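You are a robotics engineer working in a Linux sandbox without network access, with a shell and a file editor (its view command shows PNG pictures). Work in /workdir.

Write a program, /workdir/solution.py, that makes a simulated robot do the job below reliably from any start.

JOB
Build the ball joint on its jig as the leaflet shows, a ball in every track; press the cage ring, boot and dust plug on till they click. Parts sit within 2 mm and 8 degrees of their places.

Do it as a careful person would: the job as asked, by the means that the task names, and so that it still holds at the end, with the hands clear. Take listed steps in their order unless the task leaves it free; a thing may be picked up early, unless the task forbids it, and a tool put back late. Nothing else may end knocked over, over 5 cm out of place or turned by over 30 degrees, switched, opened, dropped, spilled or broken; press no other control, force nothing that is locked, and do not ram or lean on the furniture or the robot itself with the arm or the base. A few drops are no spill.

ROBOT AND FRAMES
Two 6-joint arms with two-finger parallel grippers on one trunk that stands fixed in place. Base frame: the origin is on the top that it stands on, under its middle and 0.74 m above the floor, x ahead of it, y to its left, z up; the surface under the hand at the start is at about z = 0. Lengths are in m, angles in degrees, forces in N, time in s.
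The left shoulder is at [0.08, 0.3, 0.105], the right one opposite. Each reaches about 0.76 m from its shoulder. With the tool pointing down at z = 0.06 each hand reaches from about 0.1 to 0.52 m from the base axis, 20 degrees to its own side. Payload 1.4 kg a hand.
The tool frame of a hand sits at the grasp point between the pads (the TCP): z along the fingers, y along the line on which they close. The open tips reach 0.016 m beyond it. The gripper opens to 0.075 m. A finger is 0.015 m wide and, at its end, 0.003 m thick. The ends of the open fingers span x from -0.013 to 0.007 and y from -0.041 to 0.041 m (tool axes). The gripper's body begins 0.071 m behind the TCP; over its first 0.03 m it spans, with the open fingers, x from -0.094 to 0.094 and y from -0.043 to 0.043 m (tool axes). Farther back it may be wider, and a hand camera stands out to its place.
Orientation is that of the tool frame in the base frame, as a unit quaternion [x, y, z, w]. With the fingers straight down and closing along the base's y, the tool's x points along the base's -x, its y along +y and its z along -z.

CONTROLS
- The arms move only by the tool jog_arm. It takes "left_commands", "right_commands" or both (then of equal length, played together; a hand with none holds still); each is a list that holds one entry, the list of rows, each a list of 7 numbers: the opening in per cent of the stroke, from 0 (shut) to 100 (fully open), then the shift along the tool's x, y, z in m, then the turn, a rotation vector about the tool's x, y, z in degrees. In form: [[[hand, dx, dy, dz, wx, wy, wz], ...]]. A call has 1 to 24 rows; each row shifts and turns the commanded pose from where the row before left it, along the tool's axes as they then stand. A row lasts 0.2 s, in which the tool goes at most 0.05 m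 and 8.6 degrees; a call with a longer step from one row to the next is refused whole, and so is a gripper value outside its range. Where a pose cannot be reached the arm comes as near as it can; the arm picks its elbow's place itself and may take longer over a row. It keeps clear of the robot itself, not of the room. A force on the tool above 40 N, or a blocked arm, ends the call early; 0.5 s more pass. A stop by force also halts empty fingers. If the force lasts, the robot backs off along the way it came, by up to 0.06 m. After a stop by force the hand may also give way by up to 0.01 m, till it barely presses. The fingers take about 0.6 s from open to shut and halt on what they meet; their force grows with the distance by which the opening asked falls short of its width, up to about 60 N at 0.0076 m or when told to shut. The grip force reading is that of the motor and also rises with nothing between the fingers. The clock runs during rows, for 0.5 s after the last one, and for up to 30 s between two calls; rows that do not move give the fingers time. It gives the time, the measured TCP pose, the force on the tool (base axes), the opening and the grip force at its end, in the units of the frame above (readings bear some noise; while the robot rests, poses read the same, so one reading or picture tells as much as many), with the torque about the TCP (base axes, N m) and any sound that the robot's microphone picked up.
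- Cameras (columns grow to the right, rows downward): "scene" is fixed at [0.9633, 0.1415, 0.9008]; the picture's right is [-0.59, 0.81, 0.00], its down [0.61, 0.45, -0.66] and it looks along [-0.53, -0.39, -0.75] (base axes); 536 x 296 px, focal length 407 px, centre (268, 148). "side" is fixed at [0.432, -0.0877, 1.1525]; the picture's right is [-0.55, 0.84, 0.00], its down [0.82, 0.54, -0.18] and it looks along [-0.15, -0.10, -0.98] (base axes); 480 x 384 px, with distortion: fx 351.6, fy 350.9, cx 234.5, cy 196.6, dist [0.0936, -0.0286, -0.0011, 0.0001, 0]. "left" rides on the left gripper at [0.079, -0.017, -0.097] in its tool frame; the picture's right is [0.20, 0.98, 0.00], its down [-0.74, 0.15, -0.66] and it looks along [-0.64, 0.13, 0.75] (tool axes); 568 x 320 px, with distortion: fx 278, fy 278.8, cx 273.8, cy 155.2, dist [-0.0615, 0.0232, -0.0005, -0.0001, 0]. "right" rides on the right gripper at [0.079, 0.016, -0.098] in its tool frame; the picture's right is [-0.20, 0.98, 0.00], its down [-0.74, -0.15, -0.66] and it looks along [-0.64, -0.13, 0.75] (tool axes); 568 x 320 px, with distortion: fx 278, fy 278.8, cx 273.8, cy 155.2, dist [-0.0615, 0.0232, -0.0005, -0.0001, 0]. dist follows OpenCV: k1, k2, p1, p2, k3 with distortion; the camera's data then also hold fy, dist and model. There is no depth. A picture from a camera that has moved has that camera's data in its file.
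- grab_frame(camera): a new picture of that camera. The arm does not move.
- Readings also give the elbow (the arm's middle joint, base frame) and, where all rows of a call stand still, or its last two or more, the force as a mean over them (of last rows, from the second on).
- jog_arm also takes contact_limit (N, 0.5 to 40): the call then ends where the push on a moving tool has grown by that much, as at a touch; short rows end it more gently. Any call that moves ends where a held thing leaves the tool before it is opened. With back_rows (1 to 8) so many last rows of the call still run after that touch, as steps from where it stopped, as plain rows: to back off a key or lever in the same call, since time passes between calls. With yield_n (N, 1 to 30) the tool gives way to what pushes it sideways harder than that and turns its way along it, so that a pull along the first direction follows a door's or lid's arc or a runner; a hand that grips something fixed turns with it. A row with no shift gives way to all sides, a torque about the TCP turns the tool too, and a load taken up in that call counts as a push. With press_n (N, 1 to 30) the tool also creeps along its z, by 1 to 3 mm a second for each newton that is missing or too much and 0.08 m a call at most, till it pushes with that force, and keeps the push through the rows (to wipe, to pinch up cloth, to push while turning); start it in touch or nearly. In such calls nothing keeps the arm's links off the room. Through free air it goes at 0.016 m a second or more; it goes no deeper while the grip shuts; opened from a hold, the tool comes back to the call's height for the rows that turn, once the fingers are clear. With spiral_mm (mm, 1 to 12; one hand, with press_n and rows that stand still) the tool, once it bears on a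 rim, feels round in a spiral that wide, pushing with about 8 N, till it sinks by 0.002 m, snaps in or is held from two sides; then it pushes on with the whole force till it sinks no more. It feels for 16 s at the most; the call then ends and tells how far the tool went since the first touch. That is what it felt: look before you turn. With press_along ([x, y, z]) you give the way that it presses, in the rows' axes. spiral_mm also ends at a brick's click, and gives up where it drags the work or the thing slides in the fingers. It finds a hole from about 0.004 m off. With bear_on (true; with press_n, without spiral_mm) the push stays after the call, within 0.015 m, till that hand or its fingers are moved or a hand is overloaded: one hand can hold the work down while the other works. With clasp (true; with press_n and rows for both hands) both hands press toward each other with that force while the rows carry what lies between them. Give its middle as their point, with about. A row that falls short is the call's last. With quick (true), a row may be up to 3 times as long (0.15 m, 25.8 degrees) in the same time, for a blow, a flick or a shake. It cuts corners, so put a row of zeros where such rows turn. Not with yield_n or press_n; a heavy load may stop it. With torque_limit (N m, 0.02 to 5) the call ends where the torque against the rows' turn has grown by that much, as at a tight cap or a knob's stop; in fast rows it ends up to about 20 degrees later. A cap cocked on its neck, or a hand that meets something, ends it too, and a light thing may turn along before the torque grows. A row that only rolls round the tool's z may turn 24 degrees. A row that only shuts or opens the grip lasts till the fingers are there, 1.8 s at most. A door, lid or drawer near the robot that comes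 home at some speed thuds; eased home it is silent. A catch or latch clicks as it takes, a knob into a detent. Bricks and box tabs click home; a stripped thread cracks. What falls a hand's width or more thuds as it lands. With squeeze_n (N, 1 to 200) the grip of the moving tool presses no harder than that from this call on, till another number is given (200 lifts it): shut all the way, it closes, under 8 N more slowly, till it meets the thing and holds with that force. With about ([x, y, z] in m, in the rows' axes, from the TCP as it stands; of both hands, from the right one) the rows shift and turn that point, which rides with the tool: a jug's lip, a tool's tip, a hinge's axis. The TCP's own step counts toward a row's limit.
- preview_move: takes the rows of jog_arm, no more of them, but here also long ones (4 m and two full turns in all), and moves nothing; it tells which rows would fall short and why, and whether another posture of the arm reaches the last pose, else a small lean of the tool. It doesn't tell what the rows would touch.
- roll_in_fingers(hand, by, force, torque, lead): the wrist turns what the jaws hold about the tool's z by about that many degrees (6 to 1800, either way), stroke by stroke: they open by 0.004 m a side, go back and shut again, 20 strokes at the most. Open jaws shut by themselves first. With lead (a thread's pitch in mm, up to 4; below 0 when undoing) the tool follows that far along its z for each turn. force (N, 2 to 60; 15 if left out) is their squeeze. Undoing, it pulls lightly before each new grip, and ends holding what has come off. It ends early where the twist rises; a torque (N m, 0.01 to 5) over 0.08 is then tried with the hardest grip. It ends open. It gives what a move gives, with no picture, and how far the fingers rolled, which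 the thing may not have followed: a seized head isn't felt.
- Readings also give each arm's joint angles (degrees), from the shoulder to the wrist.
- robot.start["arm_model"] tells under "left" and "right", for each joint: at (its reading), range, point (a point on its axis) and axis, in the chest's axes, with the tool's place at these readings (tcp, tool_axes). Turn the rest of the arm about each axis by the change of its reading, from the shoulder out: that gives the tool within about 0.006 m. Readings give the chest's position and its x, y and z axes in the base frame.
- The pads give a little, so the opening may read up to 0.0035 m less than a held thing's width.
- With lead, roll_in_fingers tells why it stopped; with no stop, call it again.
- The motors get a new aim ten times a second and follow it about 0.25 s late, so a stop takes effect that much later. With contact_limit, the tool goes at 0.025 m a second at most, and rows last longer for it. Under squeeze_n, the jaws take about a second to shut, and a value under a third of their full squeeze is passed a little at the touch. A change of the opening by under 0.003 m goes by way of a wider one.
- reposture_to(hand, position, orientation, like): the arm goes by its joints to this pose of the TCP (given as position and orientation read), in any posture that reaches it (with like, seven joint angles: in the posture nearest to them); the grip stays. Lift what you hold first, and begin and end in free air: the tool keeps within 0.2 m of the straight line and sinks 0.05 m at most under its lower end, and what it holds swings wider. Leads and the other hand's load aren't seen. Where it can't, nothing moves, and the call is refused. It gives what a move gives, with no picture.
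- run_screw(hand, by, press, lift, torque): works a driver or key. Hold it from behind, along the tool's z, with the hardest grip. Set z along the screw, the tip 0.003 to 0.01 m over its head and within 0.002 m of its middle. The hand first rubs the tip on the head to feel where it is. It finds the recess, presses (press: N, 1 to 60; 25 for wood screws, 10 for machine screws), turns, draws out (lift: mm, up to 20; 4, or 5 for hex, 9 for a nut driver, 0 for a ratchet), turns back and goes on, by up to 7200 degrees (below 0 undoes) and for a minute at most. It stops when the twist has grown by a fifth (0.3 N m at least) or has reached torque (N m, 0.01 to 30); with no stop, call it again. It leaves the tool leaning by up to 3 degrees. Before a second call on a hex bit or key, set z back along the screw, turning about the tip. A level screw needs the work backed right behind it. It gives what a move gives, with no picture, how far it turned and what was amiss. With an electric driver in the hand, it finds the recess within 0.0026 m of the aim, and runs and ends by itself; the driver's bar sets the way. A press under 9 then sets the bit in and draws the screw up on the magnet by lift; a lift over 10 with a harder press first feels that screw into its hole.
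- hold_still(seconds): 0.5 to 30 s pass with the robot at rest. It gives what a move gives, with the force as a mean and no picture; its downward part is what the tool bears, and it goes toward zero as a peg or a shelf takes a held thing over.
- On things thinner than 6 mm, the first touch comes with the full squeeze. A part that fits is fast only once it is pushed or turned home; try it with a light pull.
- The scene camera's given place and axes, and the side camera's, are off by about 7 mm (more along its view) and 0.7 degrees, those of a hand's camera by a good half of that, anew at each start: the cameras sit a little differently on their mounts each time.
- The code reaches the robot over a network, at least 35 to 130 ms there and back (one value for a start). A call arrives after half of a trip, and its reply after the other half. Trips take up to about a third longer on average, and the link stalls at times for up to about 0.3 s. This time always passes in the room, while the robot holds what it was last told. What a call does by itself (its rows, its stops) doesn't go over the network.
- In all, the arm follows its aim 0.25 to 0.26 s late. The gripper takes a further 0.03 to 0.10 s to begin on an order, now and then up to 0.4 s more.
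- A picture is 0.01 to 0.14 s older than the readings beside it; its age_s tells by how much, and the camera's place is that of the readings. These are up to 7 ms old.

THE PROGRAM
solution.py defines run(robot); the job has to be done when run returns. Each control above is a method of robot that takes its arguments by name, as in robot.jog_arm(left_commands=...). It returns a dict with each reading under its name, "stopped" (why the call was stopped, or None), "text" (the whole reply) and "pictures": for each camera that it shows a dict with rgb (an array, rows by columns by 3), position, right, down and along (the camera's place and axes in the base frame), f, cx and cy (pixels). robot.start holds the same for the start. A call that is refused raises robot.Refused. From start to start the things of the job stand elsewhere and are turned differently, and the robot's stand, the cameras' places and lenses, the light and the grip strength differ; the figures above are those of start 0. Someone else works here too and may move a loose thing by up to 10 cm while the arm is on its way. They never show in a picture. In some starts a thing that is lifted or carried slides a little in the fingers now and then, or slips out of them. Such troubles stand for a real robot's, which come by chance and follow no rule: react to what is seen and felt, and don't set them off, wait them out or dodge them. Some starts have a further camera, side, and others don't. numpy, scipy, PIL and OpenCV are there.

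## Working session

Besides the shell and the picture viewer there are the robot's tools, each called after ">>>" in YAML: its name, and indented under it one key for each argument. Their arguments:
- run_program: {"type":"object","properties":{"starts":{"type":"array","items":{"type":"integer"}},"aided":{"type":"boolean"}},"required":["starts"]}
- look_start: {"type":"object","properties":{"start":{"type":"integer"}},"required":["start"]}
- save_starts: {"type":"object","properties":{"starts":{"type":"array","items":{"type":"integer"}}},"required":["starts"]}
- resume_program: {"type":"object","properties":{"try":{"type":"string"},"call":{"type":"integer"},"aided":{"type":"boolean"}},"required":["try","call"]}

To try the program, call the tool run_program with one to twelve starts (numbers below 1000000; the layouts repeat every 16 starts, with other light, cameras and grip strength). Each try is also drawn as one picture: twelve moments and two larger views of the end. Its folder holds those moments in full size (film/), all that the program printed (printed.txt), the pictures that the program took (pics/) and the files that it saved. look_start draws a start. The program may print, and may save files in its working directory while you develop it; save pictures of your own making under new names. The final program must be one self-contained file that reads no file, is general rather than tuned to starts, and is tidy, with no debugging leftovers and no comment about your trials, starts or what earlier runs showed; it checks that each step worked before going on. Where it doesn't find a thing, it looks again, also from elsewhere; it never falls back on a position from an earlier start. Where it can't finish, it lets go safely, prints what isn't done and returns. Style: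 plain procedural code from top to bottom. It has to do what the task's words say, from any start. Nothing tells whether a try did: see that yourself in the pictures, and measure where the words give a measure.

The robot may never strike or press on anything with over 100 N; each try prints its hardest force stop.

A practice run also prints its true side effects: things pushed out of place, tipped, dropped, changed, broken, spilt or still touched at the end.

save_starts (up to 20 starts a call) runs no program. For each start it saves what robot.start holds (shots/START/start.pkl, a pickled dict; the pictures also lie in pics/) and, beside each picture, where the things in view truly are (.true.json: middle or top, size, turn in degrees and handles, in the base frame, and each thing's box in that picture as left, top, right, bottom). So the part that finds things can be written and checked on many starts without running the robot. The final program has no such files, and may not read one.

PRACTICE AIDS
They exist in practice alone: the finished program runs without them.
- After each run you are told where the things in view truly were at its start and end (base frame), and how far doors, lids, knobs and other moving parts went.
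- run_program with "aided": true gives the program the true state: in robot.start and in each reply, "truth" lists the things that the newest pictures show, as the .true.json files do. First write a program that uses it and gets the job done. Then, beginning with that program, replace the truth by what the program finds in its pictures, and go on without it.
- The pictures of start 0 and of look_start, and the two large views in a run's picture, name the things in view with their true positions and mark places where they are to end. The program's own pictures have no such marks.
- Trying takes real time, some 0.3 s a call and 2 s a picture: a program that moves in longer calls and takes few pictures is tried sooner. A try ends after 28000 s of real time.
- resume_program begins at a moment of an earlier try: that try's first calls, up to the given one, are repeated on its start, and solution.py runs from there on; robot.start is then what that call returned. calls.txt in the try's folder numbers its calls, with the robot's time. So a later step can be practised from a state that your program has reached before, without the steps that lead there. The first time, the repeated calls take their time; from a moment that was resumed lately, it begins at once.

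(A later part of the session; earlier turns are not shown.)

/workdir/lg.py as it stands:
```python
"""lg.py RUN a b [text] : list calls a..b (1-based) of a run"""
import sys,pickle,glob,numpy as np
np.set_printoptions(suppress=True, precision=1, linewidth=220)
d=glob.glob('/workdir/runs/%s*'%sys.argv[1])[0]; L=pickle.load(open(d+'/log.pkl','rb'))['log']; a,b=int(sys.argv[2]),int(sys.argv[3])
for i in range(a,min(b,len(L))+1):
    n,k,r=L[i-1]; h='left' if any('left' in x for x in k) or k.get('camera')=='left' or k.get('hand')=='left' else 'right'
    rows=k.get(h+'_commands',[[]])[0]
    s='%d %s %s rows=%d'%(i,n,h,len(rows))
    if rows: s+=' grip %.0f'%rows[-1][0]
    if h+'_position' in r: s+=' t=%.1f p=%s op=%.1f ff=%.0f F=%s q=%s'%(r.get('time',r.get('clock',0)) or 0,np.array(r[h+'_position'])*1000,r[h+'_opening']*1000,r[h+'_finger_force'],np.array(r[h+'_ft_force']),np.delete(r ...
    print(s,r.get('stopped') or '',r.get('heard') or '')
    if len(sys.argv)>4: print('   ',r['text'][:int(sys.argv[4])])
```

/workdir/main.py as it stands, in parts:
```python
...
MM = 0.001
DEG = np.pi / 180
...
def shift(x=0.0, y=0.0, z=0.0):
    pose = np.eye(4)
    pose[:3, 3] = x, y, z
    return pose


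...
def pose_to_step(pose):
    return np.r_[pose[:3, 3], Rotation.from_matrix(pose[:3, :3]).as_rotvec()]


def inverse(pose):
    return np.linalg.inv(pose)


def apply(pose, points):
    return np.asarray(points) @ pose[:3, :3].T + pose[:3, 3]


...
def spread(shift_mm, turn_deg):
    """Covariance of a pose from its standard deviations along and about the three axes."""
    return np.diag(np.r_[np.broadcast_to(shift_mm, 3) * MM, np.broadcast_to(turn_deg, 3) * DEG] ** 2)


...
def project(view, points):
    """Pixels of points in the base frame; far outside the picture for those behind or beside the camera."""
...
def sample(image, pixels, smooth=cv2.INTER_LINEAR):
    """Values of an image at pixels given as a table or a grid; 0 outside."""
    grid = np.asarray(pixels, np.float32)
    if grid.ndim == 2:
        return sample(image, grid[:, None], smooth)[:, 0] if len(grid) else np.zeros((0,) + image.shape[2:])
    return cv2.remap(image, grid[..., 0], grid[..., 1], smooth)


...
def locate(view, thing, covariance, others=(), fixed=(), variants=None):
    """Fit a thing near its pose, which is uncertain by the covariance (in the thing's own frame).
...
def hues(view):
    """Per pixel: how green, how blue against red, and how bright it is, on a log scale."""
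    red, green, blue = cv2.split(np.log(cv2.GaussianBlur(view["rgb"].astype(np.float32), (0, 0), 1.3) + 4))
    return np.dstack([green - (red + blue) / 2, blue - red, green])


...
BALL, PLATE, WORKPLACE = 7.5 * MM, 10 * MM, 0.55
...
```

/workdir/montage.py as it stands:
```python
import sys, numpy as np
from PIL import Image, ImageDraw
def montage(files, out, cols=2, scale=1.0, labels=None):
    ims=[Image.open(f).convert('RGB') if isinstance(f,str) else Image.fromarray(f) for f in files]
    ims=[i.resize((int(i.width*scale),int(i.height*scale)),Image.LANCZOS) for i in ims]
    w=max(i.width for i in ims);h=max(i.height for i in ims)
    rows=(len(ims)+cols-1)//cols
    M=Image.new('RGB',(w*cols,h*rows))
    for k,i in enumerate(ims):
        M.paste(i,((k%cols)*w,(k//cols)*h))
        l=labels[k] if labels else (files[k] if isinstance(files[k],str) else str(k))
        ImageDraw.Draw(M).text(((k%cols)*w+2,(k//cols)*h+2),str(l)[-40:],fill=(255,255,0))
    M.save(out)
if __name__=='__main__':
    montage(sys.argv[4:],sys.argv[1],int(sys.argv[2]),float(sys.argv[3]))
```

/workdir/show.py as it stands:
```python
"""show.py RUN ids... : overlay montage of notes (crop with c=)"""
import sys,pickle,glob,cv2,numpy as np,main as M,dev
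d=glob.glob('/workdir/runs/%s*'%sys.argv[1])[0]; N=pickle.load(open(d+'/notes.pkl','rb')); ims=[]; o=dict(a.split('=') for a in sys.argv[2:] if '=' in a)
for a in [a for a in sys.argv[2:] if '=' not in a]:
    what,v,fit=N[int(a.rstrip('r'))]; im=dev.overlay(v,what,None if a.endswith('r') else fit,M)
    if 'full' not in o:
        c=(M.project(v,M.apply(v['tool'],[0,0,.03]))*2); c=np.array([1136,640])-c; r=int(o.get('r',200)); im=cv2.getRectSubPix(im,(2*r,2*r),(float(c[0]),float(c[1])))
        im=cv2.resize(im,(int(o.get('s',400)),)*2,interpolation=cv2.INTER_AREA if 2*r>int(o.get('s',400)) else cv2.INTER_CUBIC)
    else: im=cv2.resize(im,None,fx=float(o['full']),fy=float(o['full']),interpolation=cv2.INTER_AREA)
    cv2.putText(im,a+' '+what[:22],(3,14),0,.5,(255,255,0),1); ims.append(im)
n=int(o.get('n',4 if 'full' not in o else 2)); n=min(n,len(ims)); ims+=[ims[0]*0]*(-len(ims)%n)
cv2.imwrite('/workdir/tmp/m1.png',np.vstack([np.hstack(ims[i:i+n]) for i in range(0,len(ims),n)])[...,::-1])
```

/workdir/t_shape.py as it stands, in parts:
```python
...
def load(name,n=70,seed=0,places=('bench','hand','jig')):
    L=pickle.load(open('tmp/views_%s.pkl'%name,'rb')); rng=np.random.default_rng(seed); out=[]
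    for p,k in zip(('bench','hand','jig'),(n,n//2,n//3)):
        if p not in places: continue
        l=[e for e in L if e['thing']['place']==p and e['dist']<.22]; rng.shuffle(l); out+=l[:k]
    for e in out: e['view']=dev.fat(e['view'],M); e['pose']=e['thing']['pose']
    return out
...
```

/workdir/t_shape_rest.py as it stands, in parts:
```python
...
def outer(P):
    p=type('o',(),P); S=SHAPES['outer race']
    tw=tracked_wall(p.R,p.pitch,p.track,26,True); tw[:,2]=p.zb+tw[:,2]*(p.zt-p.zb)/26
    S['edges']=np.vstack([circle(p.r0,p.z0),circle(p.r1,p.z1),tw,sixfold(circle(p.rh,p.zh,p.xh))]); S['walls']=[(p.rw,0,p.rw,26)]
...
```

```bash
cd /workdir && cat > t_ball5.py <<'E'
import pickle,glob,sys,numpy as np,main as M,dev,cv2
from main import *
out=[]
for d in sorted(glob.glob('runs/01[89]_*')):
    N=pickle.load(open(d+'/notes.pkl','rb'))
    for i,(w,v,f) in enumerate(N):
        if w=='held ball' and all(N[i-k][0].startswith('ball ') and 'cage' not in N[i-k][0] for k in (1,2,3)):
            e={'run':d[5:],'i':i,'views':[N[i-k][1] for k in (3,2,1)],'fits':[N[i-k][2] for k in (3,2,1)],'held':v,'heldfit':f}
            T=[t for t in N[i-1][1]['truth'] if 'steel' in t['name']]; c=apply(N[i-1][2]['pose'],[0,0,BALL]); e['true']=np.array(min(T,key=lambda t:np.linalg.norm(t['centre']-c))['centre'])
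            js=[j for j in range(i+1,min(i+6,len(N))) if N[j][0]=='held ball']
            if len(js)>=2 and N[js[1]+1][0]=='jig':
                v2=N[js[1]][1]; tool=v2['jig']@inverse(N[js[1]+1][2]['pose'])@v2['tool'] if N[js[1]+1][2] else v2['tool']
                T=[t for t in v2['truth'] if 'steel' in t['name']]; t=max(T,key=lambda t:t['centre'][2])
                O=[t for t in v2['truth'] if t['name']=='outer race']
                if O: e['in_tool']=apply(inverse(tool),np.array(t['centre'])-np.r_[np.array(O[0]['centre'][:2])-v2['jig'][:2,3],0]); e['jigview']=v2
            out.append(e)
pickle.dump(out,open('tmp/ballgrasps.pkl','wb')); print(len(out))
E
python3 t_ball5.py; cat > t_ball6.py <<'E'
import pickle,glob,sys,numpy as np,main as M,dev,cv2
from main import *
np.set_printoptions(precision=1,suppress=True,linewidth=200)
G=pickle.load(open('tmp/ballgrasps.pkl','rb')); R=[]
for e in G:
    zs=[]
    for v,f in list(zip(e['views'],e['fits']))[1:]:
        v=dev.fat(v,M); eye=v['camera'][:3,3]; c=apply(f['pose'],[0,0,BALL]); way=(c-eye)/np.linalg.norm(c-eye); best=None
        cov=spread(.7,.01); cov[:3,:3]+=np.outer(way,way)*(3*MM)**2
        for s in np.arange(-15,16,3)*MM:
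            g=locate(v,{'kind':'ball','pose':shift(*(way*s))@f['pose']},cov)
            if g and (best is None or g['score']>best['score']): best=g
        c2=apply(best['pose'],[0,0,BALL]); zs+=[(c2[2]-e['true'][2])/MM+.5,best['score']*10]
    it=apply(inverse(v['tool']),c2)/MM; plan=apply(inverse(e['held']['tool']),apply(e['heldfit']['pose'],[0,0,BALL]))/MM
    if 'in_tool' in e: R.append(np.r_[it-e['in_tool']/MM,plan-e['in_tool']/MM,zs[0],zs[2]])
    print(e['run'],e['i'],np.array(zs),'size',it,'plan',plan,'true',e.get('in_tool',np.zeros(1))/MM,'%.1f'%(e['held']['opening']/MM)) if len(sys.argv)>1 else 0
R=np.array(R); print(np.median(R,0),'\n',R.std(0),'\n',1.48*np.median(abs(R-np.median(R,0)),0))
E
python3 t_ball6.py 1 | tail -45
```

```text
78
019_start10 113 [-11.4   7.6  -9.1   8.2] size [-11.1  -1.5  22.6] plan [-2.6 -0.  11.1] true [0.] 11.9
019_start10 119 [-11.    5.8 -12.7   6.8] size [-12.6  -1.1  20.5] plan [-3.9  0.   9.1] true [-7.7 -0.5 14.7] 12.8
019_start11 16 [-2.1  5.5 -6.2  5. ] size [-6.4  0.3 16.4] plan [-3.1  0.  10. ] true [0.] 13.3
019_start11 20 [-24.6   7.2  -6.2   6.6] size [-8.   1.2 15.4] plan [-3.9  0.   9.8] true [0.] 13.3
019_start11 68 [-3.4  6.1 -1.   7.2] size [-4.8 -0.2 13.1] plan [-2.4  0.  10.6] true [-2.8  0.1 10.9] 13.3
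019_start11 78 [-5.8  8.  -3.   6.9] size [-7.  -1.4 13.7] plan [-3.1  0.   9.5] true [-3.5  0.1  9.2] 13.3
019_start11 88 [ -5.2   6.1 -12.1   7.1] size [-13.    2.6  25.6] plan [-2.3  0.   8.5] true [-4.8  0.1 10.9] 13.3
019_start11 98 [ -8.    7.2 -16.    7.7] size [-14.5   2.6  28.2] plan [-3.1  0.  11.8] true [-4.6 -0.5 12. ] 13.3
019_start11 108 [ -8.5   7.1 -15.    7.5] size [-14.4   0.3  26.7] plan [-2.4  0.   9.7] true [-4.   0.3 10.6] 13.3
019_start11 118 [-16.2   6.4  -2.3   6. ] size [-2.7 -0.3 19.9] plan [-0.3  0.  15.6] true [ 3.6 -0.2  8.7] 13.3
019_start2 21 [-9.4  7.5 -4.1  6.9] size [-6.1 -0.1 15.5] plan [-4.   0.   9.9] true [0.] 13.2
019_start2 70 [-23.8   3.9  -7.2   5.8] size [-10.6  -0.3  17.8] plan [-3.4  0.   9.7] true [-7.8 -0.4 12.6] 13.2
019_start2 82 [-8.5  6.2 -4.   7.4] size [-7.1  1.3 15.2] plan [-2.6  0.   9.7] true [-5.4 -0.5 11.9] 13.2
019_start2 92 [ -5.6   5.8 -13.2   6.6] size [-11.4   2.6  26.5] plan [-3.5 -0.  10.1] true [-3.4  0.4  9.4] 13.2
019_start2 102 [-0.9  6.4 -9.6  7. ] size [-10.1   1.   22.6] plan [-2.9  0.  11.8] true [-1.6 -0.2 10.1] 13.2
019_start2 112 [2.4 7.5 3.5 7.2] size [-1.4  1.  12.5] plan [ 1.8 -0.  13.4] true [ 1.2 -0.4 11.4] 13.2
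019_start2 137 [-5.7  4.2  0.1  5.8] size [ 1.5 -3.  13.2] plan [ 4.1 -0.  13.1] true [7.4 0.6 8.1] 13.0
019_start4 20 [-20.3   6.9  -4.8   5.6] size [-5.7 -2.  15.7] plan [-3.2  0.   9.8] true [0.] 13.2
019_start4 62 [-4.4  7.6 -4.   6.8] size [-5.5 -1.  15.3] plan [-3.8  0.  10.1] true [-2.9 -0.2 10.8] 13.2
019_start4 72 [-5.9  6.9 -2.9  7.3] size [-7.6 -1.1 14.6] plan [-4.2  0.   8.7] true [-6.7  0.1 11.5] 13.2
019_start4 82 [ -2.6   7.1 -10.4   6.6] size [-10.3  -2.7  21.7] plan [-2.9  0.  10.4] true [-2.2 -0.4  8.7] 13.2
019_start4 92 [-9.6  6.7 -2.9  7.3] size [-5.4  1.4 15.1] plan [-3.   0.   9.8] true [-4.8  0.1 11.9] 13.2
019_start4 102 [-7.2  7.1 -3.1  7.2] size [-7.8 -2.1 16.3] plan [-2.4  0.  10. ] true [-5.7  0.7 12.6] 13.2
019_start4 112 [-12.8   5.1 -23.8   6.2] size [-19.9  -4.8  29.6] plan [-5.1  0.  10.2] true [-3.9 -0.   9.4] 13.2
019_start5 54 [-5.9  6.9 -5.6  6.7] size [-5.7  1.4 17.4] plan [-3.2 -0.   8.9] true [-3.5  0.1 10. ] 13.3
019_start5 64 [ -5.    6.4 -14.4   6.1] size [-11.9   2.1  25.6] plan [-3.6 -0.  10.7] true [-2.2  0.  10.4] 13.1
019_start5 74 [-6.7  6.7 -4.9  6.3] size [-6.9  2.  16.8] plan [-3.3  0.   9.9] true [-4.8  0.2 12.3] 13.1
019_start5 87 [-7.2  5.  -7.8  5.8] size [-7.   1.7 18.1] plan [-2.8  0.  11.2] true [-1.2  0.1  8.1] 13.1
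019_start5 97 [-20.7   6.6 -11.2   6.3] size [-10.5  -0.7  23.4] plan [-3.8  0.  11.7] true [-1.7 -0.2  9.1] 13.1
019_start5 107 [ -8.8   6.1 -18.2   6.1] size [-15.1   2.   29.4] plan [-4.8 -0.  12.8] true [-2.2  0.1  9.7] 13.1
019_start8 65 [ -5.6   6.4 -14.1   7.3] size [-12.5  -3.3  32.4] plan [-1.8  0.  12.7] true [-2.9  0.2 14. ] 13.1
019_start8 75 [-0.8  5.8 -9.6  6.2] size [-10.4  -2.   31.1] plan [-1.   0.  11.5] true [-3.   0.7 15.3] 13.1
019_start8 85 [-6.5  6.1 -4.   6.8] size [-0.7  1.6 15.1] plan [-2.5  0.  13.2] true [-0.   0.1 10. ] 13.1
019_start8 95 [-1.5  7.6  0.5  7.2] size [-2.2 -0.6 12.8] plan [-1.6 -0.  12.3] true [-0.7  0.1  9.8] 13.1
019_start8 105 [ -3.6   6.5 -14.3   7.2] size [-11.   -5.2  33.3] plan [-2.1  0.  14.5] true [-2.7 -0.2 15.4] 13.0
019_start8 117 [-5.7  4.  -3.2  6.1] size [-6.1 -1.4 24.7] plan [ 0.8  0.  12.2] true [ 1.6  0.4 12.1] 13.1
019_start9 60 [-3.4  7.6  0.6  6.8] size [-5.6  0.9 10.7] plan [-4.   0.   7.2] true [-6.3 -0.5  8.8] 13.3
019_start9 71 [-9.   7.  -3.1  6.6] size [-6.4  1.9 13.6] plan [-3.3  0.   8.8] true [-4.7 -0.1 10.6] 13.3
019_start9 81 [ -9.5   6.4 -11.4   6.7] size [-11.5   0.4  22.4] plan [-3.5  0.  11. ] true [-2.5 -0.  10.5] 13.3
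019_start9 94 [-4.8  6.2 -4.3  6.5] size [-7.   2.4 20.6] plan [-1.9  0.  12.8] true [-4.2 -0.2 15.9] 13.0
019_start9 106 [-13.8   7.4  -9.2   6.5] size [-10.3   2.   22.3] plan [-3.1 -0.  11.4] true [-2.3 -0.3  9.2] 13.3
019_start9 116 [-0.6  5.3  4.2  6.5] size [-7.3  0.8 18.9] plan [-2.7  0.  12.2] true [-7.7 -0.2 18.2] 11.9
[-6.3 -0.3 11.9  0.4  0.  -0.2 -5.9 -7.2] 
 [4.  2.2 6.5 1.9 0.3 2.4 6.6 6.3] 
 [5.2 2.5 9.9 2.1 0.3 2.4 3.8 7.4]
```

```bash
cd /workdir && cat > t_slide.py <<'E'
import pickle,glob,sys,numpy as np,main as M
from main import *
np.set_printoptions(precision=1,suppress=True,linewidth=200)
for d in sorted(glob.glob('runs/%s_*'%sys.argv[1])):
    N=pickle.load(open(d+'/notes.pkl','rb')); prev=None; out=[]
    for i,(w,v,f) in enumerate(N):
        if w.startswith('held') and w!='held ball' and f is not None:
            it=inverse(v['tool'])@f['pose']
            if prev is not None and prev[0]==w and i-prev[2]<=2:
                s=pose_to_step(it@inverse(prev[1])); a=np.linalg.norm((it-prev[1])[:3,3])/MM; t=np.arccos(np.clip(it[:3,2]@prev[1][:3,2],-1,1))/DEG
                if a>1.8 or t>2.5: out.append('#%d %s %s %.1fdeg'%(i,w[5:],(it-prev[1])[:3,3]/MM,t))
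            prev=(w,it,i)
    print(d[5:],' | '.join(out))
E
python3 t_slide.py '01[789]'; sed -n '/SNAP 369/,/SNAP [0-9]* dust/p' runs/019_start1/out.txt | cut -c1-200 | head -40
```

```text
017_start0 #29 ball cage [0.9 0.1 6.5] 0.3deg | #49 inner race [ 2.7  1.1 -2.9] 1.6deg
017_start14 
017_start3 
017_start6 
018_start0 
018_start14 
018_start2 
018_start4 #128 cage ring [-0.6  0.  -0.2] 5.0deg
019_start1 
019_start10 
019_start11 
019_start2 #160 boot [0.4 0.5 4. ] 0.7deg
019_start4 
019_start5 
019_start8 
019_start9 #127 cage ring [ 0.3 -0.1  2.3] 0.6deg
SNAP 369 boot clock None
373 #137 boot 0.72 206 [ 582.72 -294.38    0.2 ] y0.1 t0.5 TRUE c [ 578. -293.   35.] d [ 4.48 -1.19 -0.05] yaw -20.0 tilt 0
375 #138 boot 0.72 216 [ 582.37 -294.2     0.58] y0.0 t0.5 TRUE c [ 578. -293.   35.] d [ 4.12 -0.99  0.33] yaw -20.0 tilt 0
377 #139 boot 0.75 308 [ 582.12 -293.07    1.35] y0.0 t0.3 TRUE c [ 578. -293.   35.] d [3.93 0.   1.1 ] yaw -20.0 tilt 0
383 #140 held boot 0.71 280 [ 578.7  -294.31   14.45] y-0.9 t0.2 TRUE c [ 575. -294.   49.] d [ 3.74 -0.21  0.2 ] yaw -20.0 tilt 0
387 #141 held boot 0.74 280 [ 298.35 -173.15   75.09] y-29.3 t0.3 TRUE c [ 293. -173.  109.] d [ 5.18 -0.26  0.84] yaw 12.0 tilt 0
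387 #142 jig 
394 #143 held boot 0.74 280 [ 295.82 -174.97   52.11] y-29.7 t0.4 TRUE c [ 291. -175.   87.] d [ 5.02  0.13 -0.14] yaw 11.0 tilt 0
394 #144 jig 0.72 35 [ 296.76 -174.29   -0.13] y-15.0 t0.1 
394  off [-0.6  -0.02 52.11] 0.1 tilt 0.4 
401 #145 held boot 0.75 280 [ 295.71 -175.94   51.47] y-29.7 t0.2 TRUE c [ 291. -176.   86.] d [4.79 0.15 0.22] yaw 11.0 tilt 0
401 #146 jig 0.74 35 [ 296.99 -174.01    0.14] y-15.0 t0.1 
401  off [-1.18 -0.81 51.47] 0.1 tilt 0.2 
408 #147 held boot 0.75 280 [ 295.74 -174.2    53.15] y29.9 t0.2 TRUE c [ 291. -175.   88.] d [ 4.78  0.69 -0.1 ] yaw 11.0 tilt 0
408 #148 jig 0.74 33 [ 296.92 -174.22    0.03] y-15.0 t0.1 
408  off [-0.28  0.68 53.15] -0.3 tilt 0.2 
411 #149 held boot 0.74 280 [ 297.08 -174.93   53.17] y-29.7 t0.4 TRUE c [ 292. -175.   88.] d [ 4.87  0.24 -0.09] yaw 11.0 tilt 1
411 #150 jig 0.75 32 [ 296.6  -173.84   -0.18] y-15.0 t0.2 
411  off [ 0.51 -0.61 53.17] 0.2 tilt 0.4 
trying again: the jig cannot be made out
416 #151 held boot 0.74 280 [ 293.88 -174.28   67.89] y29.9 t0.6 TRUE c [ 289. -175.  102.] d [5.24 0.68 0.64] yaw 11.0 tilt 1
416 #152 jig 0.68 18 [ 297.19 -173.92    0.29] y-15.0 t0.2 
424 #153 held boot 0.74 280 [ 295.32 -174.51   52.07] y-29.7 t0.3 TRUE c [ 291. -175.   86.] d [4.41 0.64 0.82] yaw 11.0 tilt 0
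424 #154 jig 0.70 36 [ 296.94 -173.61    0.47] y-14.9 t0.2 
424  off [-0.8   0.62 52.07] 0.2 tilt 0.3 
431 #155 held boot 0.75 280 [ 297.22 -174.97   53.06] y-29.8 t0.4 TRUE c [ 292. -175.   87.] d [5.02 0.13 0.81] yaw 11.0 tilt 0
431 #156 jig 0.72 33 [ 297.18 -174.23    0.05] y-15.1 t0.1 
431  off [ 0.62 -0.73 53.06] 0.0 tilt 0.4 
438 #157 held boot 0.74 280 [ 297.58 -173.47   52.05] y29.9 t0.2 TRUE c [ 293. -174.   86.] d [4.49 0.57 0.8 ] yaw 11.0 tilt 0
438 #158 jig 0.73 35 [ 296.77 -174.53    0.14] y-15.1 t0.1 
438  off [ 1.68  0.39 52.05] -0.2 tilt 0.2 
440 #159 held boot 0.74 280 [ 296.39 -174.99   52.73] y-29.8 t0.1 TRUE c [ 292. -175.   88.] d [ 4.36 -0.03 -0.52] yaw 11.0 tilt 0
440 #160 jig 0.73 34 [ 296.89 -174.08   -0.11] y-15.1 t0.1 
440  off [-0.11 -0.33 52.73] 0.0 tilt 0.1 
trying again: the jig cannot be made out
445 #161 held boot 0.74 280 [ 295.93 -176.55   68.05] y29.8 t0.6 TRUE c [ 293. -176.  103.] d [ 3.23 -0.31 -0.21] yaw 11.0 tilt 1
445 #162 jig 
453 #163 held boot 0.75 280 [ 298.72 -174.07   54.18] y-29.6 t0.8 TRUE c [ 293. -175.   89.] d [ 5.29  0.73 -0.07] yaw 11.0 tilt 1
453 #164 jig 0.70 27 [ 297.19 -174.05   -0.08] y-15.0 t0.1 
453  off [ 2.36 -0.7  54.18] 0.3 tilt 0.8 
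```

```bash
cd /workdir && python3 show.py 019_start1 142 144 full=0.5; cp tmp/m1.png tmp/a.png; python3 show.py 019_start11 137 144 full=0.5; cp tmp/m1.png tmp/b.png;  python3 montage.py tmp/m1.png 1 1 tmp/a.png tmp/b.png; python3 - <<'E'
import pickle,glob,sys,numpy as np,main as M,dev,cv2
from main import *
np.set_printoptions(precision=2,suppress=True,linewidth=200)
for d in sorted(glob.glob('runs/01[89]_*')):
    N=pickle.load(open(d+'/notes.pkl','rb')); o=[]
    for i,(w,v,f) in enumerate(N):
        if w=='boot' and f is not None and len(o)<3:
            v=dev.fat(v,M); h=hues(v)-np.float32(v['bench']); g,b,l=sample(h,project(v,apply(f['pose'],f['edges'][:,:3]))).T
            o.append('b15 %.2f l15 %.2f l50 %.2f'%(np.percentile(b,15),np.percentile(l,15),np.median(l)))
    print(d[5:],' | '.join(o))
E
```

```text
018_start0 b15 -0.30 l15 -1.74 l50 -1.16 | b15 -0.41 l15 -1.53 l50 -1.05 | b15 -0.43 l15 -1.60 l50 -1.08
018_start14 b15 -0.45 l15 -1.54 l50 -1.18 | b15 -0.46 l15 -1.54 l50 -1.19 | b15 -0.45 l15 -1.55 l50 -1.13
018_start2 
018_start4 b15 -0.45 l15 -1.28 l50 -0.99 | b15 -0.46 l15 -1.32 l50 -0.99 | b15 -0.51 l15 -1.37 l50 -0.96
019_start1 b15 -0.29 l15 -1.38 l50 -1.02 | b15 -0.29 l15 -1.39 l50 -1.02 | b15 -0.48 l15 -1.47 l50 -0.97
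019_start10 
019_start11 b15 -0.03 l15 -1.68 l50 -1.01 | b15 -0.03 l15 -1.56 l50 -0.94 | b15 -0.05 l15 -1.52 l50 -1.05
019_start2 b15 -0.49 l15 -1.41 l50 -1.07 | b15 -0.50 l15 -1.45 l50 -1.08 | b15 -0.58 l15 -1.45 l50 -1.04
019_start4 b15 -0.49 l15 -1.27 l50 -0.96 | b15 -0.50 l15 -1.25 l50 -0.93 | b15 -0.56 l15 -1.25 l50 -0.85
019_start5 b15 -0.47 l15 -1.38 l50 -1.04 | b15 -0.50 l15 -1.24 l50 -0.88 | b15 -0.58 l15 -1.33 l50 -0.92
019_start8 b15 -0.32 l15 -1.72 l50 -1.23 | b15 -0.36 l15 -1.65 l50 -1.17 | b15 -0.48 l15 -1.70 l50 -1.20
019_start9 b15 -0.37 l15 -1.43 l50 -1.09 | b15 -0.50 l15 -1.40 l50 -1.07 | b15 -0.58 l15 -1.50 l50 -0.96
```

View /workdir/tmp/m1.png

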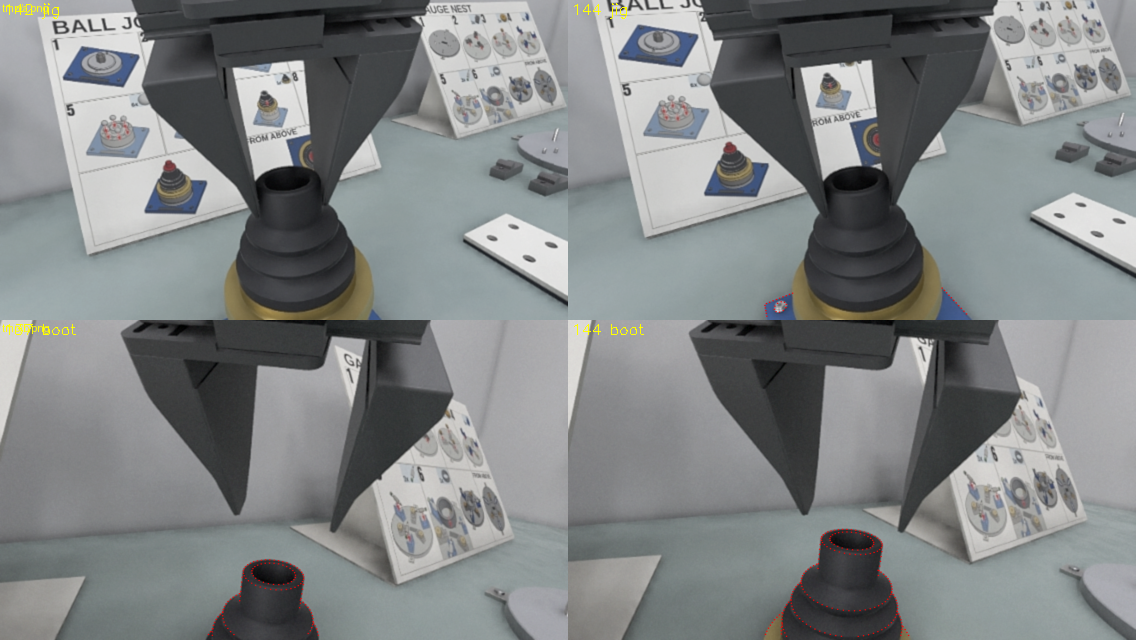

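```bash
cd /workdir && python3 - <<'E'
import pickle,glob,numpy as np,re
for d in ('019_start4','019_start11','019_start10'):
    L=pickle.load(open('/workdir/runs/'+d+'/log.pkl','rb'))['log']
    for i,(n,k,r) in enumerate(L):
        t=r.get('text','')
        if n=='jog_arm' and 'out of reach' in t: print(d,i+1,'JOG',t[t.find('chest axes')+66:][:330].replace('\n',' '))
        if n=='preview_move' and 'fall short' in t and (d!='019_start4' or i%6==0): print(d,i+1,list(k)[0][:5],t[:260].replace('\n',' '))
E
sed -n '/SNAP 369/,/SNAP [0-9]* end/p' runs/019_start4/out.txt | cut -c1-150 | head -24; sed -n '/SNAP 310/,/SNAP [0-9]* cage/p' runs/019_start11/out.txt | cut -c1-150 | head -16
```

```text
019_start4 373 right right hand would fall short: row 21, 22, 23 (row 21: the arm would meet the other arm; short by 0.015 m and 2.0 degrees; no clear posture reaches the last pose from here; it does with the tool turned by [3.0, 15.0, 2.0] degrees about the base axes)
019_start4 379 right right hand would fall short: row 20, 21, 22 (row 20: the arm would meet the other arm; short by 0.017 m and 2.0 degrees; another posture of the arm reaches the last pose)
019_start4 385 right right hand would fall short: row 22, 23 (row 22: the arm would meet the other arm; short by 0.021 m and 5.0 degrees; another posture of the arm reaches the last pose)
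019_start4 391 right right hand would fall short: row 20, 21, 22 (row 20: the arm would meet the other arm; short by 0.01 m and 2.0 degrees; another posture of the arm reaches the last pose)
019_start4 409 right right hand would fall short: row 20, 21, 22 (row 20: the arm would meet the other arm; short by 0.012 m and 2.0 degrees; another posture of the arm reaches the last pose)
019_start4 421 right right hand would fall short: row 19, 20, 21, 22 (row 19: the arm would meet the other arm; short by 0.004 m and 2.0 degrees; another posture of the arm reaches the last pose)
019_start4 427 right right hand would fall short: row 16, 17, 18, 19, 20, 21, 22 (row 16: the arm would meet the other arm; short by 0.017 m and 6.0 degrees; another posture of the arm reaches the last pose)
019_start4 451 JOG 
019_start4 453 JOG 
019_start4 455 JOG 
019_start4 457 JOG 
019_start11 331 JOG 
019_start11 333 JOG 
019_start11 335 JOG 
019_start11 337 JOG 
019_start10 681 JOG 
SNAP 369 dust plug clock None
trying again: the hand cannot get to the dust plug
trying again: the hand cannot get to the dust plug
trying again: the hand cannot get to the dust plug
441 #145 dust plug 0.82 89 [-18.29 102.12   4.17] y3.1 t0.7 TRUE c [-12.  99.  15.] d [-6.46  3.05  3.67] yaw -10.0 tilt 0
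443 #146 dust plug 0.77 82 [-19.09 100.58   1.84] y3.2 t0.2 TRUE c [-12.  99.  15.] d [-7.09  1.65  1.34] yaw -10.0 tilt 0
445 #147 dust plug 0.73 73 [-18.88 100.28   0.67] y2.6 t0.7 TRUE c [-12.  99.  15.] d [-7.04  1.37  0.17] yaw -10.0 tilt 0
450 #148 held dust plug 0.83 41 [-18.51  99.77  13.23] y3.1 t1.0 TRUE c [-12.  98.  27.] d [-6.49  2.02  0.72] yaw -10.0 tilt 1
trying again: the right arm was stopped (out of reach)
461 #149 held dust plug 0.77 41 [ 213.74 -103.18  122.8 ] y14.7 t1.3 TRUE c [ 219. -105.  138.] d [-5.16  1.49 -0.7 ] yaw 2.0 tilt 1
461 #150 jig 0.75 644 [ 215.24 -102.32    0.03] y-14.9 t0.4 
467 #151 held dust plug 0.78 42 [ 216.29 -102.81  112.27] y15.0 t0.5 TRUE c [ 221. -105.  127.] d [-4.84  2.14 -0.23] yaw 2.0 tilt 1
467 #152 jig 0.75 629 [ 215.93 -102.75    0.15] y-15.0 t0.2 
467  off [  0.08   0.31 112.12] -0.0 tilt 0.5 
469 #153 held dust plug 0.77 42 [ 215.5  -103.29  105.22] y15.2 t0.2 TRUE c [ 221. -104.  120.] d [-5.45  0.74 -0.28] yaw 2.0 tilt 0
469 #154 jig 0.74 617 [ 215.55 -103.84   -0.09] y-14.8 t0.1 
469  down [ -0.41   0.15 105.33] 0.1 tilt 0.1 of 103.0  
470  press 5 [  0.52  -0.5  100.96]  
471  press 9 [ 0.11 -0.62 96.81] snap 
475 #155 jig 0.76 703 [ 217.05 -103.76   -0.03] y-14.9 t0.1 
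475 #156 mounted dust plug 0.76 72 [ 215.89 -102.23   99.03] y15.2 t0.3 TRUE c [ 221. -104.  113.] d [-5.19  1.76  0.53] yaw 2.0 tilt 0
475     seated [-0.88  0.77  0.53] 0.1 tilt 0.3 
SNAP 475 end clock None
SNAP 310 ball clock None
320 #115 ball 8.0 0.62 37 [  83.71 -131.46    0.59] y0.0 t0.0 TRUE c [  87. -124.    8.] d [-3.29 -7.46  0.09] yaw -11.0 tilt 0
320     ball at [  83.8  -131.87    0.  ] foot 0 sights 2 
322 #116 ball 8.9 0.60 37 [  83.3  -132.53    1.83] y0.0 t0.0 TRUE c [  87. -124.    8.] d [-3.7  -8.53  1.33] yaw -11.0 tilt 0
322     ball at [  83.54 -132.19    0.92] foot 0 sights 2 
324 #117 ball 8.7 0.54 37 [  82.92 -133.34    0.07] y-0.0 t0.0 TRUE c [  87. -124.    8.] d [-4.08 -9.34 -0.43] yaw -11.0 tilt 0
324     ball at [  83.26 -132.2     1.03] foot 0 sights 2 
330 #118 held ball 0.00 0 [  77.71 -129.42    9.31] y-0.5 t0.4 TRUE c [  82. -122.   16.] d [-4.26 -7.46  0.81] yaw -12.0 tilt 5
trying again: the left arm was stopped (out of reach)
341 #119 held ball 0.00 0 [306.06 156.72  70.47] y-29.5 t0.9 TRUE c [305. 157.  85.] d [ 1.02 -0.16 -7.03] yaw -11.0 tilt 7
341 #120 jig 0.63 568 [279.7  171.69  -0.54] y0.6 t0.2 
346 #121 held ball 0.00 0 [304.33 157.6   49.92] y-29.4 t0.4 TRUE c [304. 158.  64.] d [ 0.36 -0.36 -6.58] yaw -11.0 tilt 7
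346 #122 jig 0.65 626 [279.4  171.61  -0.09] y0.6 t0.1 
346  off [ 1.11 -0.07 49.99] 0.0 tilt 0.3 
351 #123 jig 0.63 639 [279.31 172.4   -0.67] y0.5 t0.1 
351 #124 mounted ball 0.57 27 [304.24 158.25  35.21] y-29.4 t0.1 TRUE c [307. 157.  36.] d [-2.75  1.25  6.71] yaw -2.0 tilt 41
```

```bash
cd /workdir && python3 lg.py 019_start11 324 340 | cut -c1-200;  python3 lg.py 019_start4 447 458 | cut -c1-200; python3 - <<'E'
import pickle
L=pickle.load(open('/workdir/runs/019_start11/log.pkl','rb'))['log']
for i in (331,333): print([l for l in L[i-1][2]['text'].split('\n') if 'reach' in l], L[i-1][1])
L=pickle.load(open('/workdir/runs/019_start4/log.pkl','rb'))['log']
for i in (451,): print([l for l in L[i-1][2]['text'].split('\n') if 'reach' in l], L[i-1][1])
E
python3 show.py 019_start11 115 117 118 121 r=200 s=330
```

```text
324 grab_frame left rows=0  
325 jog_arm left rows=1 grip 39 t=346.2 p=[  80.6 -134.6   26.3] op=29.2 ff=0 F=[ 0.  -3.3  4.8] q=[87.  37.2 76.8 54.  88.8 -1.6]  
326 jog_arm left rows=1 grip 39 t=346.9 p=[  80.6 -134.4   26. ] op=29.2 ff=0 F=[-0.6  2.   5.1] q=[86.9 37.2 76.8 54.  88.7 -1.3]  
327 jog_arm left rows=1 grip 39 t=347.7 p=[  78.7 -134.4   26. ] op=29.2 ff=0 F=[1.8 0.2 7. ] q=[87.3 37.3 76.8 54.  88.9 -1.5]  
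328 jog_arm left rows=1 grip 0 t=348.6 p=[  74.5 -134.4   25.9] op=13.3 ff=52 F=[-0.4 -2.   7.1] q=[87.7 37.3 76.8 54.  88.7 -1.3]  
329 jog_arm left rows=5 grip 0 t=350.2 p=[  73.  -131.8   34.7] op=13.3 ff=52 F=[-0.6  2.6 -2.3] q=[88.  37.1 75.  56.8 88.8 -1.3]  
330 grab_frame left rows=0  
331 jog_arm left rows=7 grip 0 t=352.3 p=[  72.3 -129.1   62.9] op=13.3 ff=52 F=[-0.1  1.2 -4.3] q=[88.1 37.1 68.6 64.4 88.8 -1.4]  
332 jog_arm left rows=3 grip 0 t=353.4 p=[  72.2 -129.2   63.1] op=13.3 ff=52 F=[ 0.   0.7 -2.8] q=[88.1 37.1 68.5 64.4 88.8 -1.4]  
333 jog_arm left rows=7 grip 0 t=354.4 p=[  72.1 -129.    63.8] op=13.3 ff=52 F=[ 0.3  0.7 -2.8] q=[88.1 37.1 68.5 64.6 88.8 -1.4]  
334 jog_arm left rows=3 grip 0 t=355.6 p=[  72.  -129.    63.9] op=13.3 ff=52 F=[-0.2 -0.2 -2.4] q=[88.1 37.1 68.5 64.6 88.8 -1.4]  
335 jog_arm left rows=7 grip 0 t=356.6 p=[  72.  -129.1   64. ] op=13.3 ff=52 F=[ 0.2  1.5 -3.1] q=[88.1 37.  68.4 64.6 88.8 -1.4]  
336 jog_arm left rows=3 grip 0 t=357.8 p=[  71.9 -129.2   64.1] op=13.3 ff=52 F=[ 0.2  0.4 -2.2] q=[88.1 37.  68.4 64.6 88.8 -1.4]  
337 jog_arm left rows=7 grip 0 t=358.7 p=[  71.9 -129.2   64.2] op=13.3 ff=52 F=[-0.3  0.3 -2.7] q=[88.1 37.  68.4 64.6 88.8 -1.4]  
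338 preview_move left rows=24 grip 0  
339 jog_arm left rows=18 grip 0 t=363.1 p=[322.2  66.9 133.3] op=13.3 ff=52 F=[ 4.5 -5.6  2.2] q=[40.8 14.3 85.7 66.4 89.9  5.8]  
340 jog_arm left rows=6 grip 0 t=364.9 p=[307.3 152.7  94.9] op=13.3 ff=52 F=[-0.6 -1.  -0.9] q=[ 29.8   6.6 103.7  62.5  88.7   1.7]  
447 jog_arm right rows=1 grip 38 t=535.8 p=[-22.9 110.3  36.5] op=28.4 ff=0 F=[ 0.1 -3.4  1. ] q=[ 94.2  28.2  90.5  58.   86.3 107.5]  
448 jog_arm right rows=1 grip 0 t=536.8 p=[-23.1 110.4  36.7] op=14.5 ff=60 F=[ 0.4 -2.   0.6] q=[ 94.2  28.2  90.5  58.   86.3 107.5]  
449 jog_arm right rows=5 grip 0 t=538.5 p=[-22.2 109.2  50. ] op=14.5 ff=61 F=[ 0.  -0.2 -4.7] q=[ 94.1  27.7  88.1  61.5  86.3 107.5]  
450 grab_frame right rows=0  
451 jog_arm right rows=6 grip 0 t=540.4 p=[-22.2 109.1  70.9] op=14.5 ff=60 F=[ 0.6  2.6 -1.4] q=[ 94.1  27.1  84.   66.4  86.3 107.4]  
452 jog_arm right rows=3 grip 0 t=541.6 p=[-22.4 109.4  70.9] op=14.5 ff=60 F=[ 1.1 -0.8 -2.7] q=[ 94.1  27.2  84.   66.4  86.3 107.4]  
453 jog_arm right rows=7 grip 0 t=542.5 p=[-22.4 108.3  71.8] op=14.5 ff=60 F=[ 0.1  0.4 -2.5] q=[ 94.1  27.   83.9  66.7  86.3 107.4]  
454 jog_arm right rows=3 grip 0 t=543.8 p=[-22.4 108.4  71.9] op=14.5 ff=60 F=[ 1.   0.4 -2.3] q=[ 94.1  27.   83.9  66.7  86.3 107.4]  
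455 jog_arm right rows=7 grip 0 t=544.6 p=[-22.4 108.5  72. ] op=14.5 ff=60 F=[ 0.6  0.6 -2.2] q=[ 94.1  27.   83.9  66.7  86.3 107.4]  
456 jog_arm right rows=3 grip 0 t=545.9 p=[-22.4 108.6  72.1] op=14.5 ff=60 F=[-0.1  0.  -2.3] q=[ 94.1  27.   83.9  66.7  86.3 107.4]  
457 jog_arm right rows=7 grip 0 t=546.9 p=[-22.4 108.6  72.3] op=14.5 ff=60 F=[ 0.6  0.3 -2.9] q=[ 94.2  27.   83.9  66.7  86.3 107.4]  
458 preview_move right rows=24 grip 0  
['left hand out of reach, approached as far as the arm can: row 7 (row 7: the arm would meet the other arm; short by 0.005 m and 0.0 degrees)'] {'left_commands': [[[0.0, 0.0, 0.0, 0.0, -1.2505387472891329e-17, 5.903491731234211e-16, 9.163196518735103e-18], [0.0, 0.0007337543466141017, -0.001375910195211827, -0.004934878582931235, 0.12672818349316795, 0.5443249339987976, 0.19073995821504708], [0.0, -0.0011477220514812814, -4.377576465670885e-05, -0.0066330842218608604, -4.1360411649581025e-16, -9.653631246134881e-15, 8.400198730751803e-17], [0.0, -0.0011600960889825707, -4.333045034009275e-05, -0.0066296983750196575, -1.0785114061868793e-15, -3.4081725223902684e-14, 1.9603306527790857e-16], [0.0, -0.001155720216265449, -4.348690866645688e-05, -0.006630812462122174, 6.268467636351868e-16, 2.1686020681036838e-14, -2.1491031016759147e-16], [0.0, -0.0011466531748916542, -4.38062545213419e-05, -0.006632725365605566, -7.362256366524096e-17, -7.877651769133974e-15, 5.729427681515899e-17], [0.0, -0.0011367281394597528, -4.414970240525229e-05, -0.006634319806459114, 2.2225022101806323e-16, 7.848157795324049e-15, 1.399837105697614e-16]]]}
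['left hand out of reach, approached as far as the arm can: row 2 (row 2: the arm would meet the other arm; short by 0.007 m and 0.0 degrees)'] {'left_commands': [[[0.0, 0.000110556475381135, -3.921932948017237e-05, -0.0017030636324601028, 0.002715555904327892, 0.10394089264005672, -0.002217339242913568], [0.0, -0.000995922531690785, -0.000227800118777724, -0.007053292408500056, -0.0013860825957024685, -0.05082384706002788, 0.0010935911851950146], [0.0, -0.0010820683885306992, -0.00012197293682515709, -0.007043987213835597, 4.457608059036543e-16, 2.3169725988929397e-14, -2.0377589779193e-16], [0.0, -0.0010664338316450639, -0.0001224232655266666, -0.007046121324948383, 1.5023381796376497e-16, 1.0564107854757207e-14, -3.3509824362272684e-16], [0.0, -0.00014599734810744058, -5.34124840182032e-05, -0.0026858836013456677, 0.018368807875046893, 0.7093083076791933, -0.015104048390339204], [0.0, -0.0010681153568756763, -0.00012238293479453766, -0.0070462723235748675, -5.462916313495716e-17, -1.078061544176122e-15, -1.0688337928311203e-16], [0.0, -0.0010341360832535618, -0.00012108095883905934, -0.006943805682145032, -2.302801501202861e-16, -1.4059299970264428e-14, 4.420963193205059e-16]]]}
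['right hand out of reach, approached as far as the arm can: row 5 (row 5: the arm would meet the other arm; short by 0.008 m and 0.0 degrees)'] {'right_commands': [[[0.0, 0.0, 0.0, 0.0, 1.0727422066150229e-17, 3.975693351829396e-16, -8.942266656860575e-16], [0.0, -4.4978645360620184e-05, -0.00013647371770240946, -0.006970935812559746, 0.33669332425060494, -0.1097257429277438, 0.09623005226160139], [0.0, 0.0005872944616833811, -2.830283458446492e-05, -0.0075764762135676, 9.126123675380828e-15, -2.3800247009496035e-15, 1.655555027524985e-15], [0.0, 0.0005907594065853589, -1.687975747904913e-05, -0.0075744595929559955, -7.431564384422498e-15, 2.494763503023716e-15, -3.281008715418281e-16], [0.0, 0.0005896960700278939, -2.0358501489875502e-05, -0.0075749703694671655, 7.855880598859502e-15, -2.0394025014926198e-15, 1.1249112218610863e-15], [0.0, 0.0005849738256604176, -3.566369706690942e-05, -0.00757665909937183, -2.14023561104627e-14, 6.5744130366311566e-15, -1.0354150310485917e-15]]]}
```

View /workdir/tmp/m1.png

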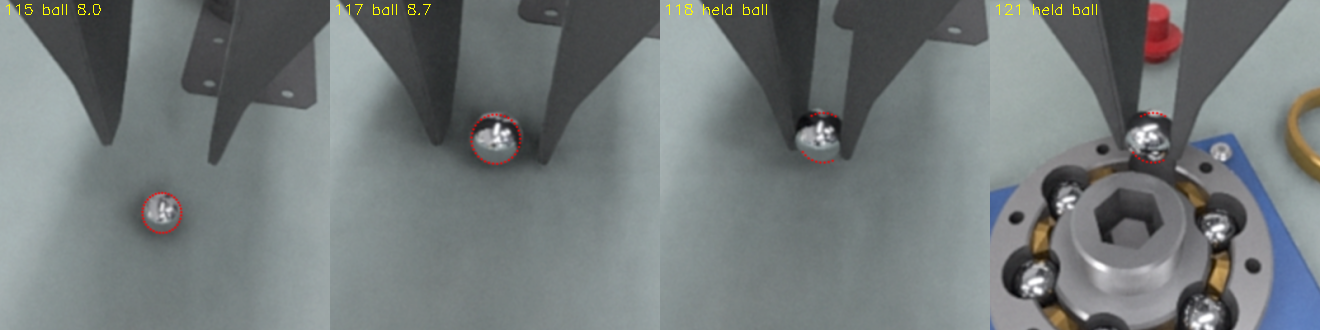

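```bash
cd /workdir && for x in "1 118" "9 103" "11 100" "5 193" "2 210"; do set -- $x; grep -A7 "SNAP $2 " runs/019_start$1/out.txt | cut -c1-170 | sed 's/observe.*/observe/' ; done
```

```text
SNAP 118 inner race clock None
122 #47 inner race 0.02 188 [ 453.54 -237.48   -1.92] y-22.6 t0.1 TRUE c [ 535. -217.   17.] d [-81.46 -20.51  -1.92] yaw 22.0 tilt 0
122 #48 observe
trying again: the inner race is not where it was seen
129 #49 observe
133 #50 observe
137 #51 observe
145 #52 observe
SNAP 103 inner race clock None
107 #42 inner race 0.03 186 [159.36 442.77  -1.7 ] y15.5 t0.2 TRUE c [134. 523.  17.] d [ 25.38 -80.19  -1.7 ] yaw 20.0 tilt 0
107 #43 observe
trying again: the inner race is not where it was seen
113 #44 observe
117 #45 inner race 0.47 192 [131.61 523.39   1.32] y20.4 t1.6 TRUE c [134. 523.  17.] d [-1.94  0.53  1.32] yaw 20.0 tilt 0
119 #46 inner race 0.52 191 [133.58 523.72   0.54] y19.7 t0.8 TRUE c [134. 523.  17.] d [-0.2   0.83  0.54] yaw 20.0 tilt 0
121 #47 inner race 0.56 173 [133.41 523.63   0.83] y20.3 t1.1 TRUE c [134. 523.  17.] d [-0.28  0.71  0.83] yaw 20.0 tilt 0
SNAP 100 ball cage clock None
104 #33 ball cage 0.76 255 [273.72 318.91  -2.05] y19.5 t0.9 TRUE c [279. 314.   9.] d [-5.22  4.79 -1.8 ] yaw 19.0 tilt 0
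106 #34 ball cage 0.01 250 [274.63 316.93  -0.18] y20.5 t0.0 TRUE c [251. 382.  10.] d [ 23.63 -65.07  -0.93] yaw 19.0 tilt 1
106 #35 observe
trying again: the ball cage is not where it was seen
112 #36 ball cage 0.77 244 [240.33 400.06   0.57] y20.4 t0.7 TRUE c [246. 395.   9.] d [-5.6   4.97  0.82] yaw 20.0 tilt 0
116 #37 ball cage 0.76 255 [240.63 399.7    0.32] y20.5 t0.7 TRUE c [246. 395.   9.] d [-5.28  4.64  0.56] yaw 20.0 tilt 0
118 #38 ball cage 0.77 251 [240.29 398.82  -0.48] y20.5 t0.7 TRUE c [246. 395.   9.] d [-5.62  3.76 -0.23] yaw 20.0 tilt 0
SNAP 193 ball clock None
199 #81 ball 3.9 0.65 37 [289.8   26.02   0.09] y0.0 t0.0 TRUE c [284.  15.  18.] d [  5.8   11.02 -10.41] yaw -29.0 tilt 0
199     ball at [289.84  26.04  -0.  ] foot 0 sights 3 
201 #82 ball 1.5 0.54 37 [286.66  23.04  -1.87] y-0.0 t0.0 TRUE c [284.  15.  18.] d [  2.66   8.04 -12.37] yaw -29.0 tilt 0
201     ball at [288.46  24.63  -1.27] foot 0 sights 3 
203 #83 ball 1.8 0.56 37 [286.49  24.18  -3.96] y0.0 t0.0 TRUE c [284.  15.  17.] d [  2.49   9.18 -13.46] yaw -29.0 tilt 0
203     ball at [288.09  24.62  -2.7 ] foot 0 sights 3 
trying again: the fingers did not get down round the ball
SNAP 210 ball clock None
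216 #77 ball -5.3 0.45 37 [339.77 327.42  -9.45] y-0.0 t0.0 TRUE c [305. 417.   8.] d [ 34.77 -89.58  -9.95] yaw 1.0 tilt 5
216 #78 observe
trying again: the ball is not where it was seen
221 #79 ball 5.6 0.46 37 [311.48 415.12  -2.28] y-0.0 t0.0 TRUE c [305. 417.   8.] d [ 6.48 -1.88 -2.78] yaw 1.0 tilt 5
221     ball at [310.45 414.27  -0.  ] foot 0 sights 2 
223 #80 ball 6.4 0.45 37 [311.35 413.6    0.37] y-0.0 t0.0 TRUE c [305. 417.   8.] d [ 6.35 -3.4  -0.13] yaw 1.0 tilt 5
223     ball at [310.82 413.87   0.32] foot 0 sights 2 
```

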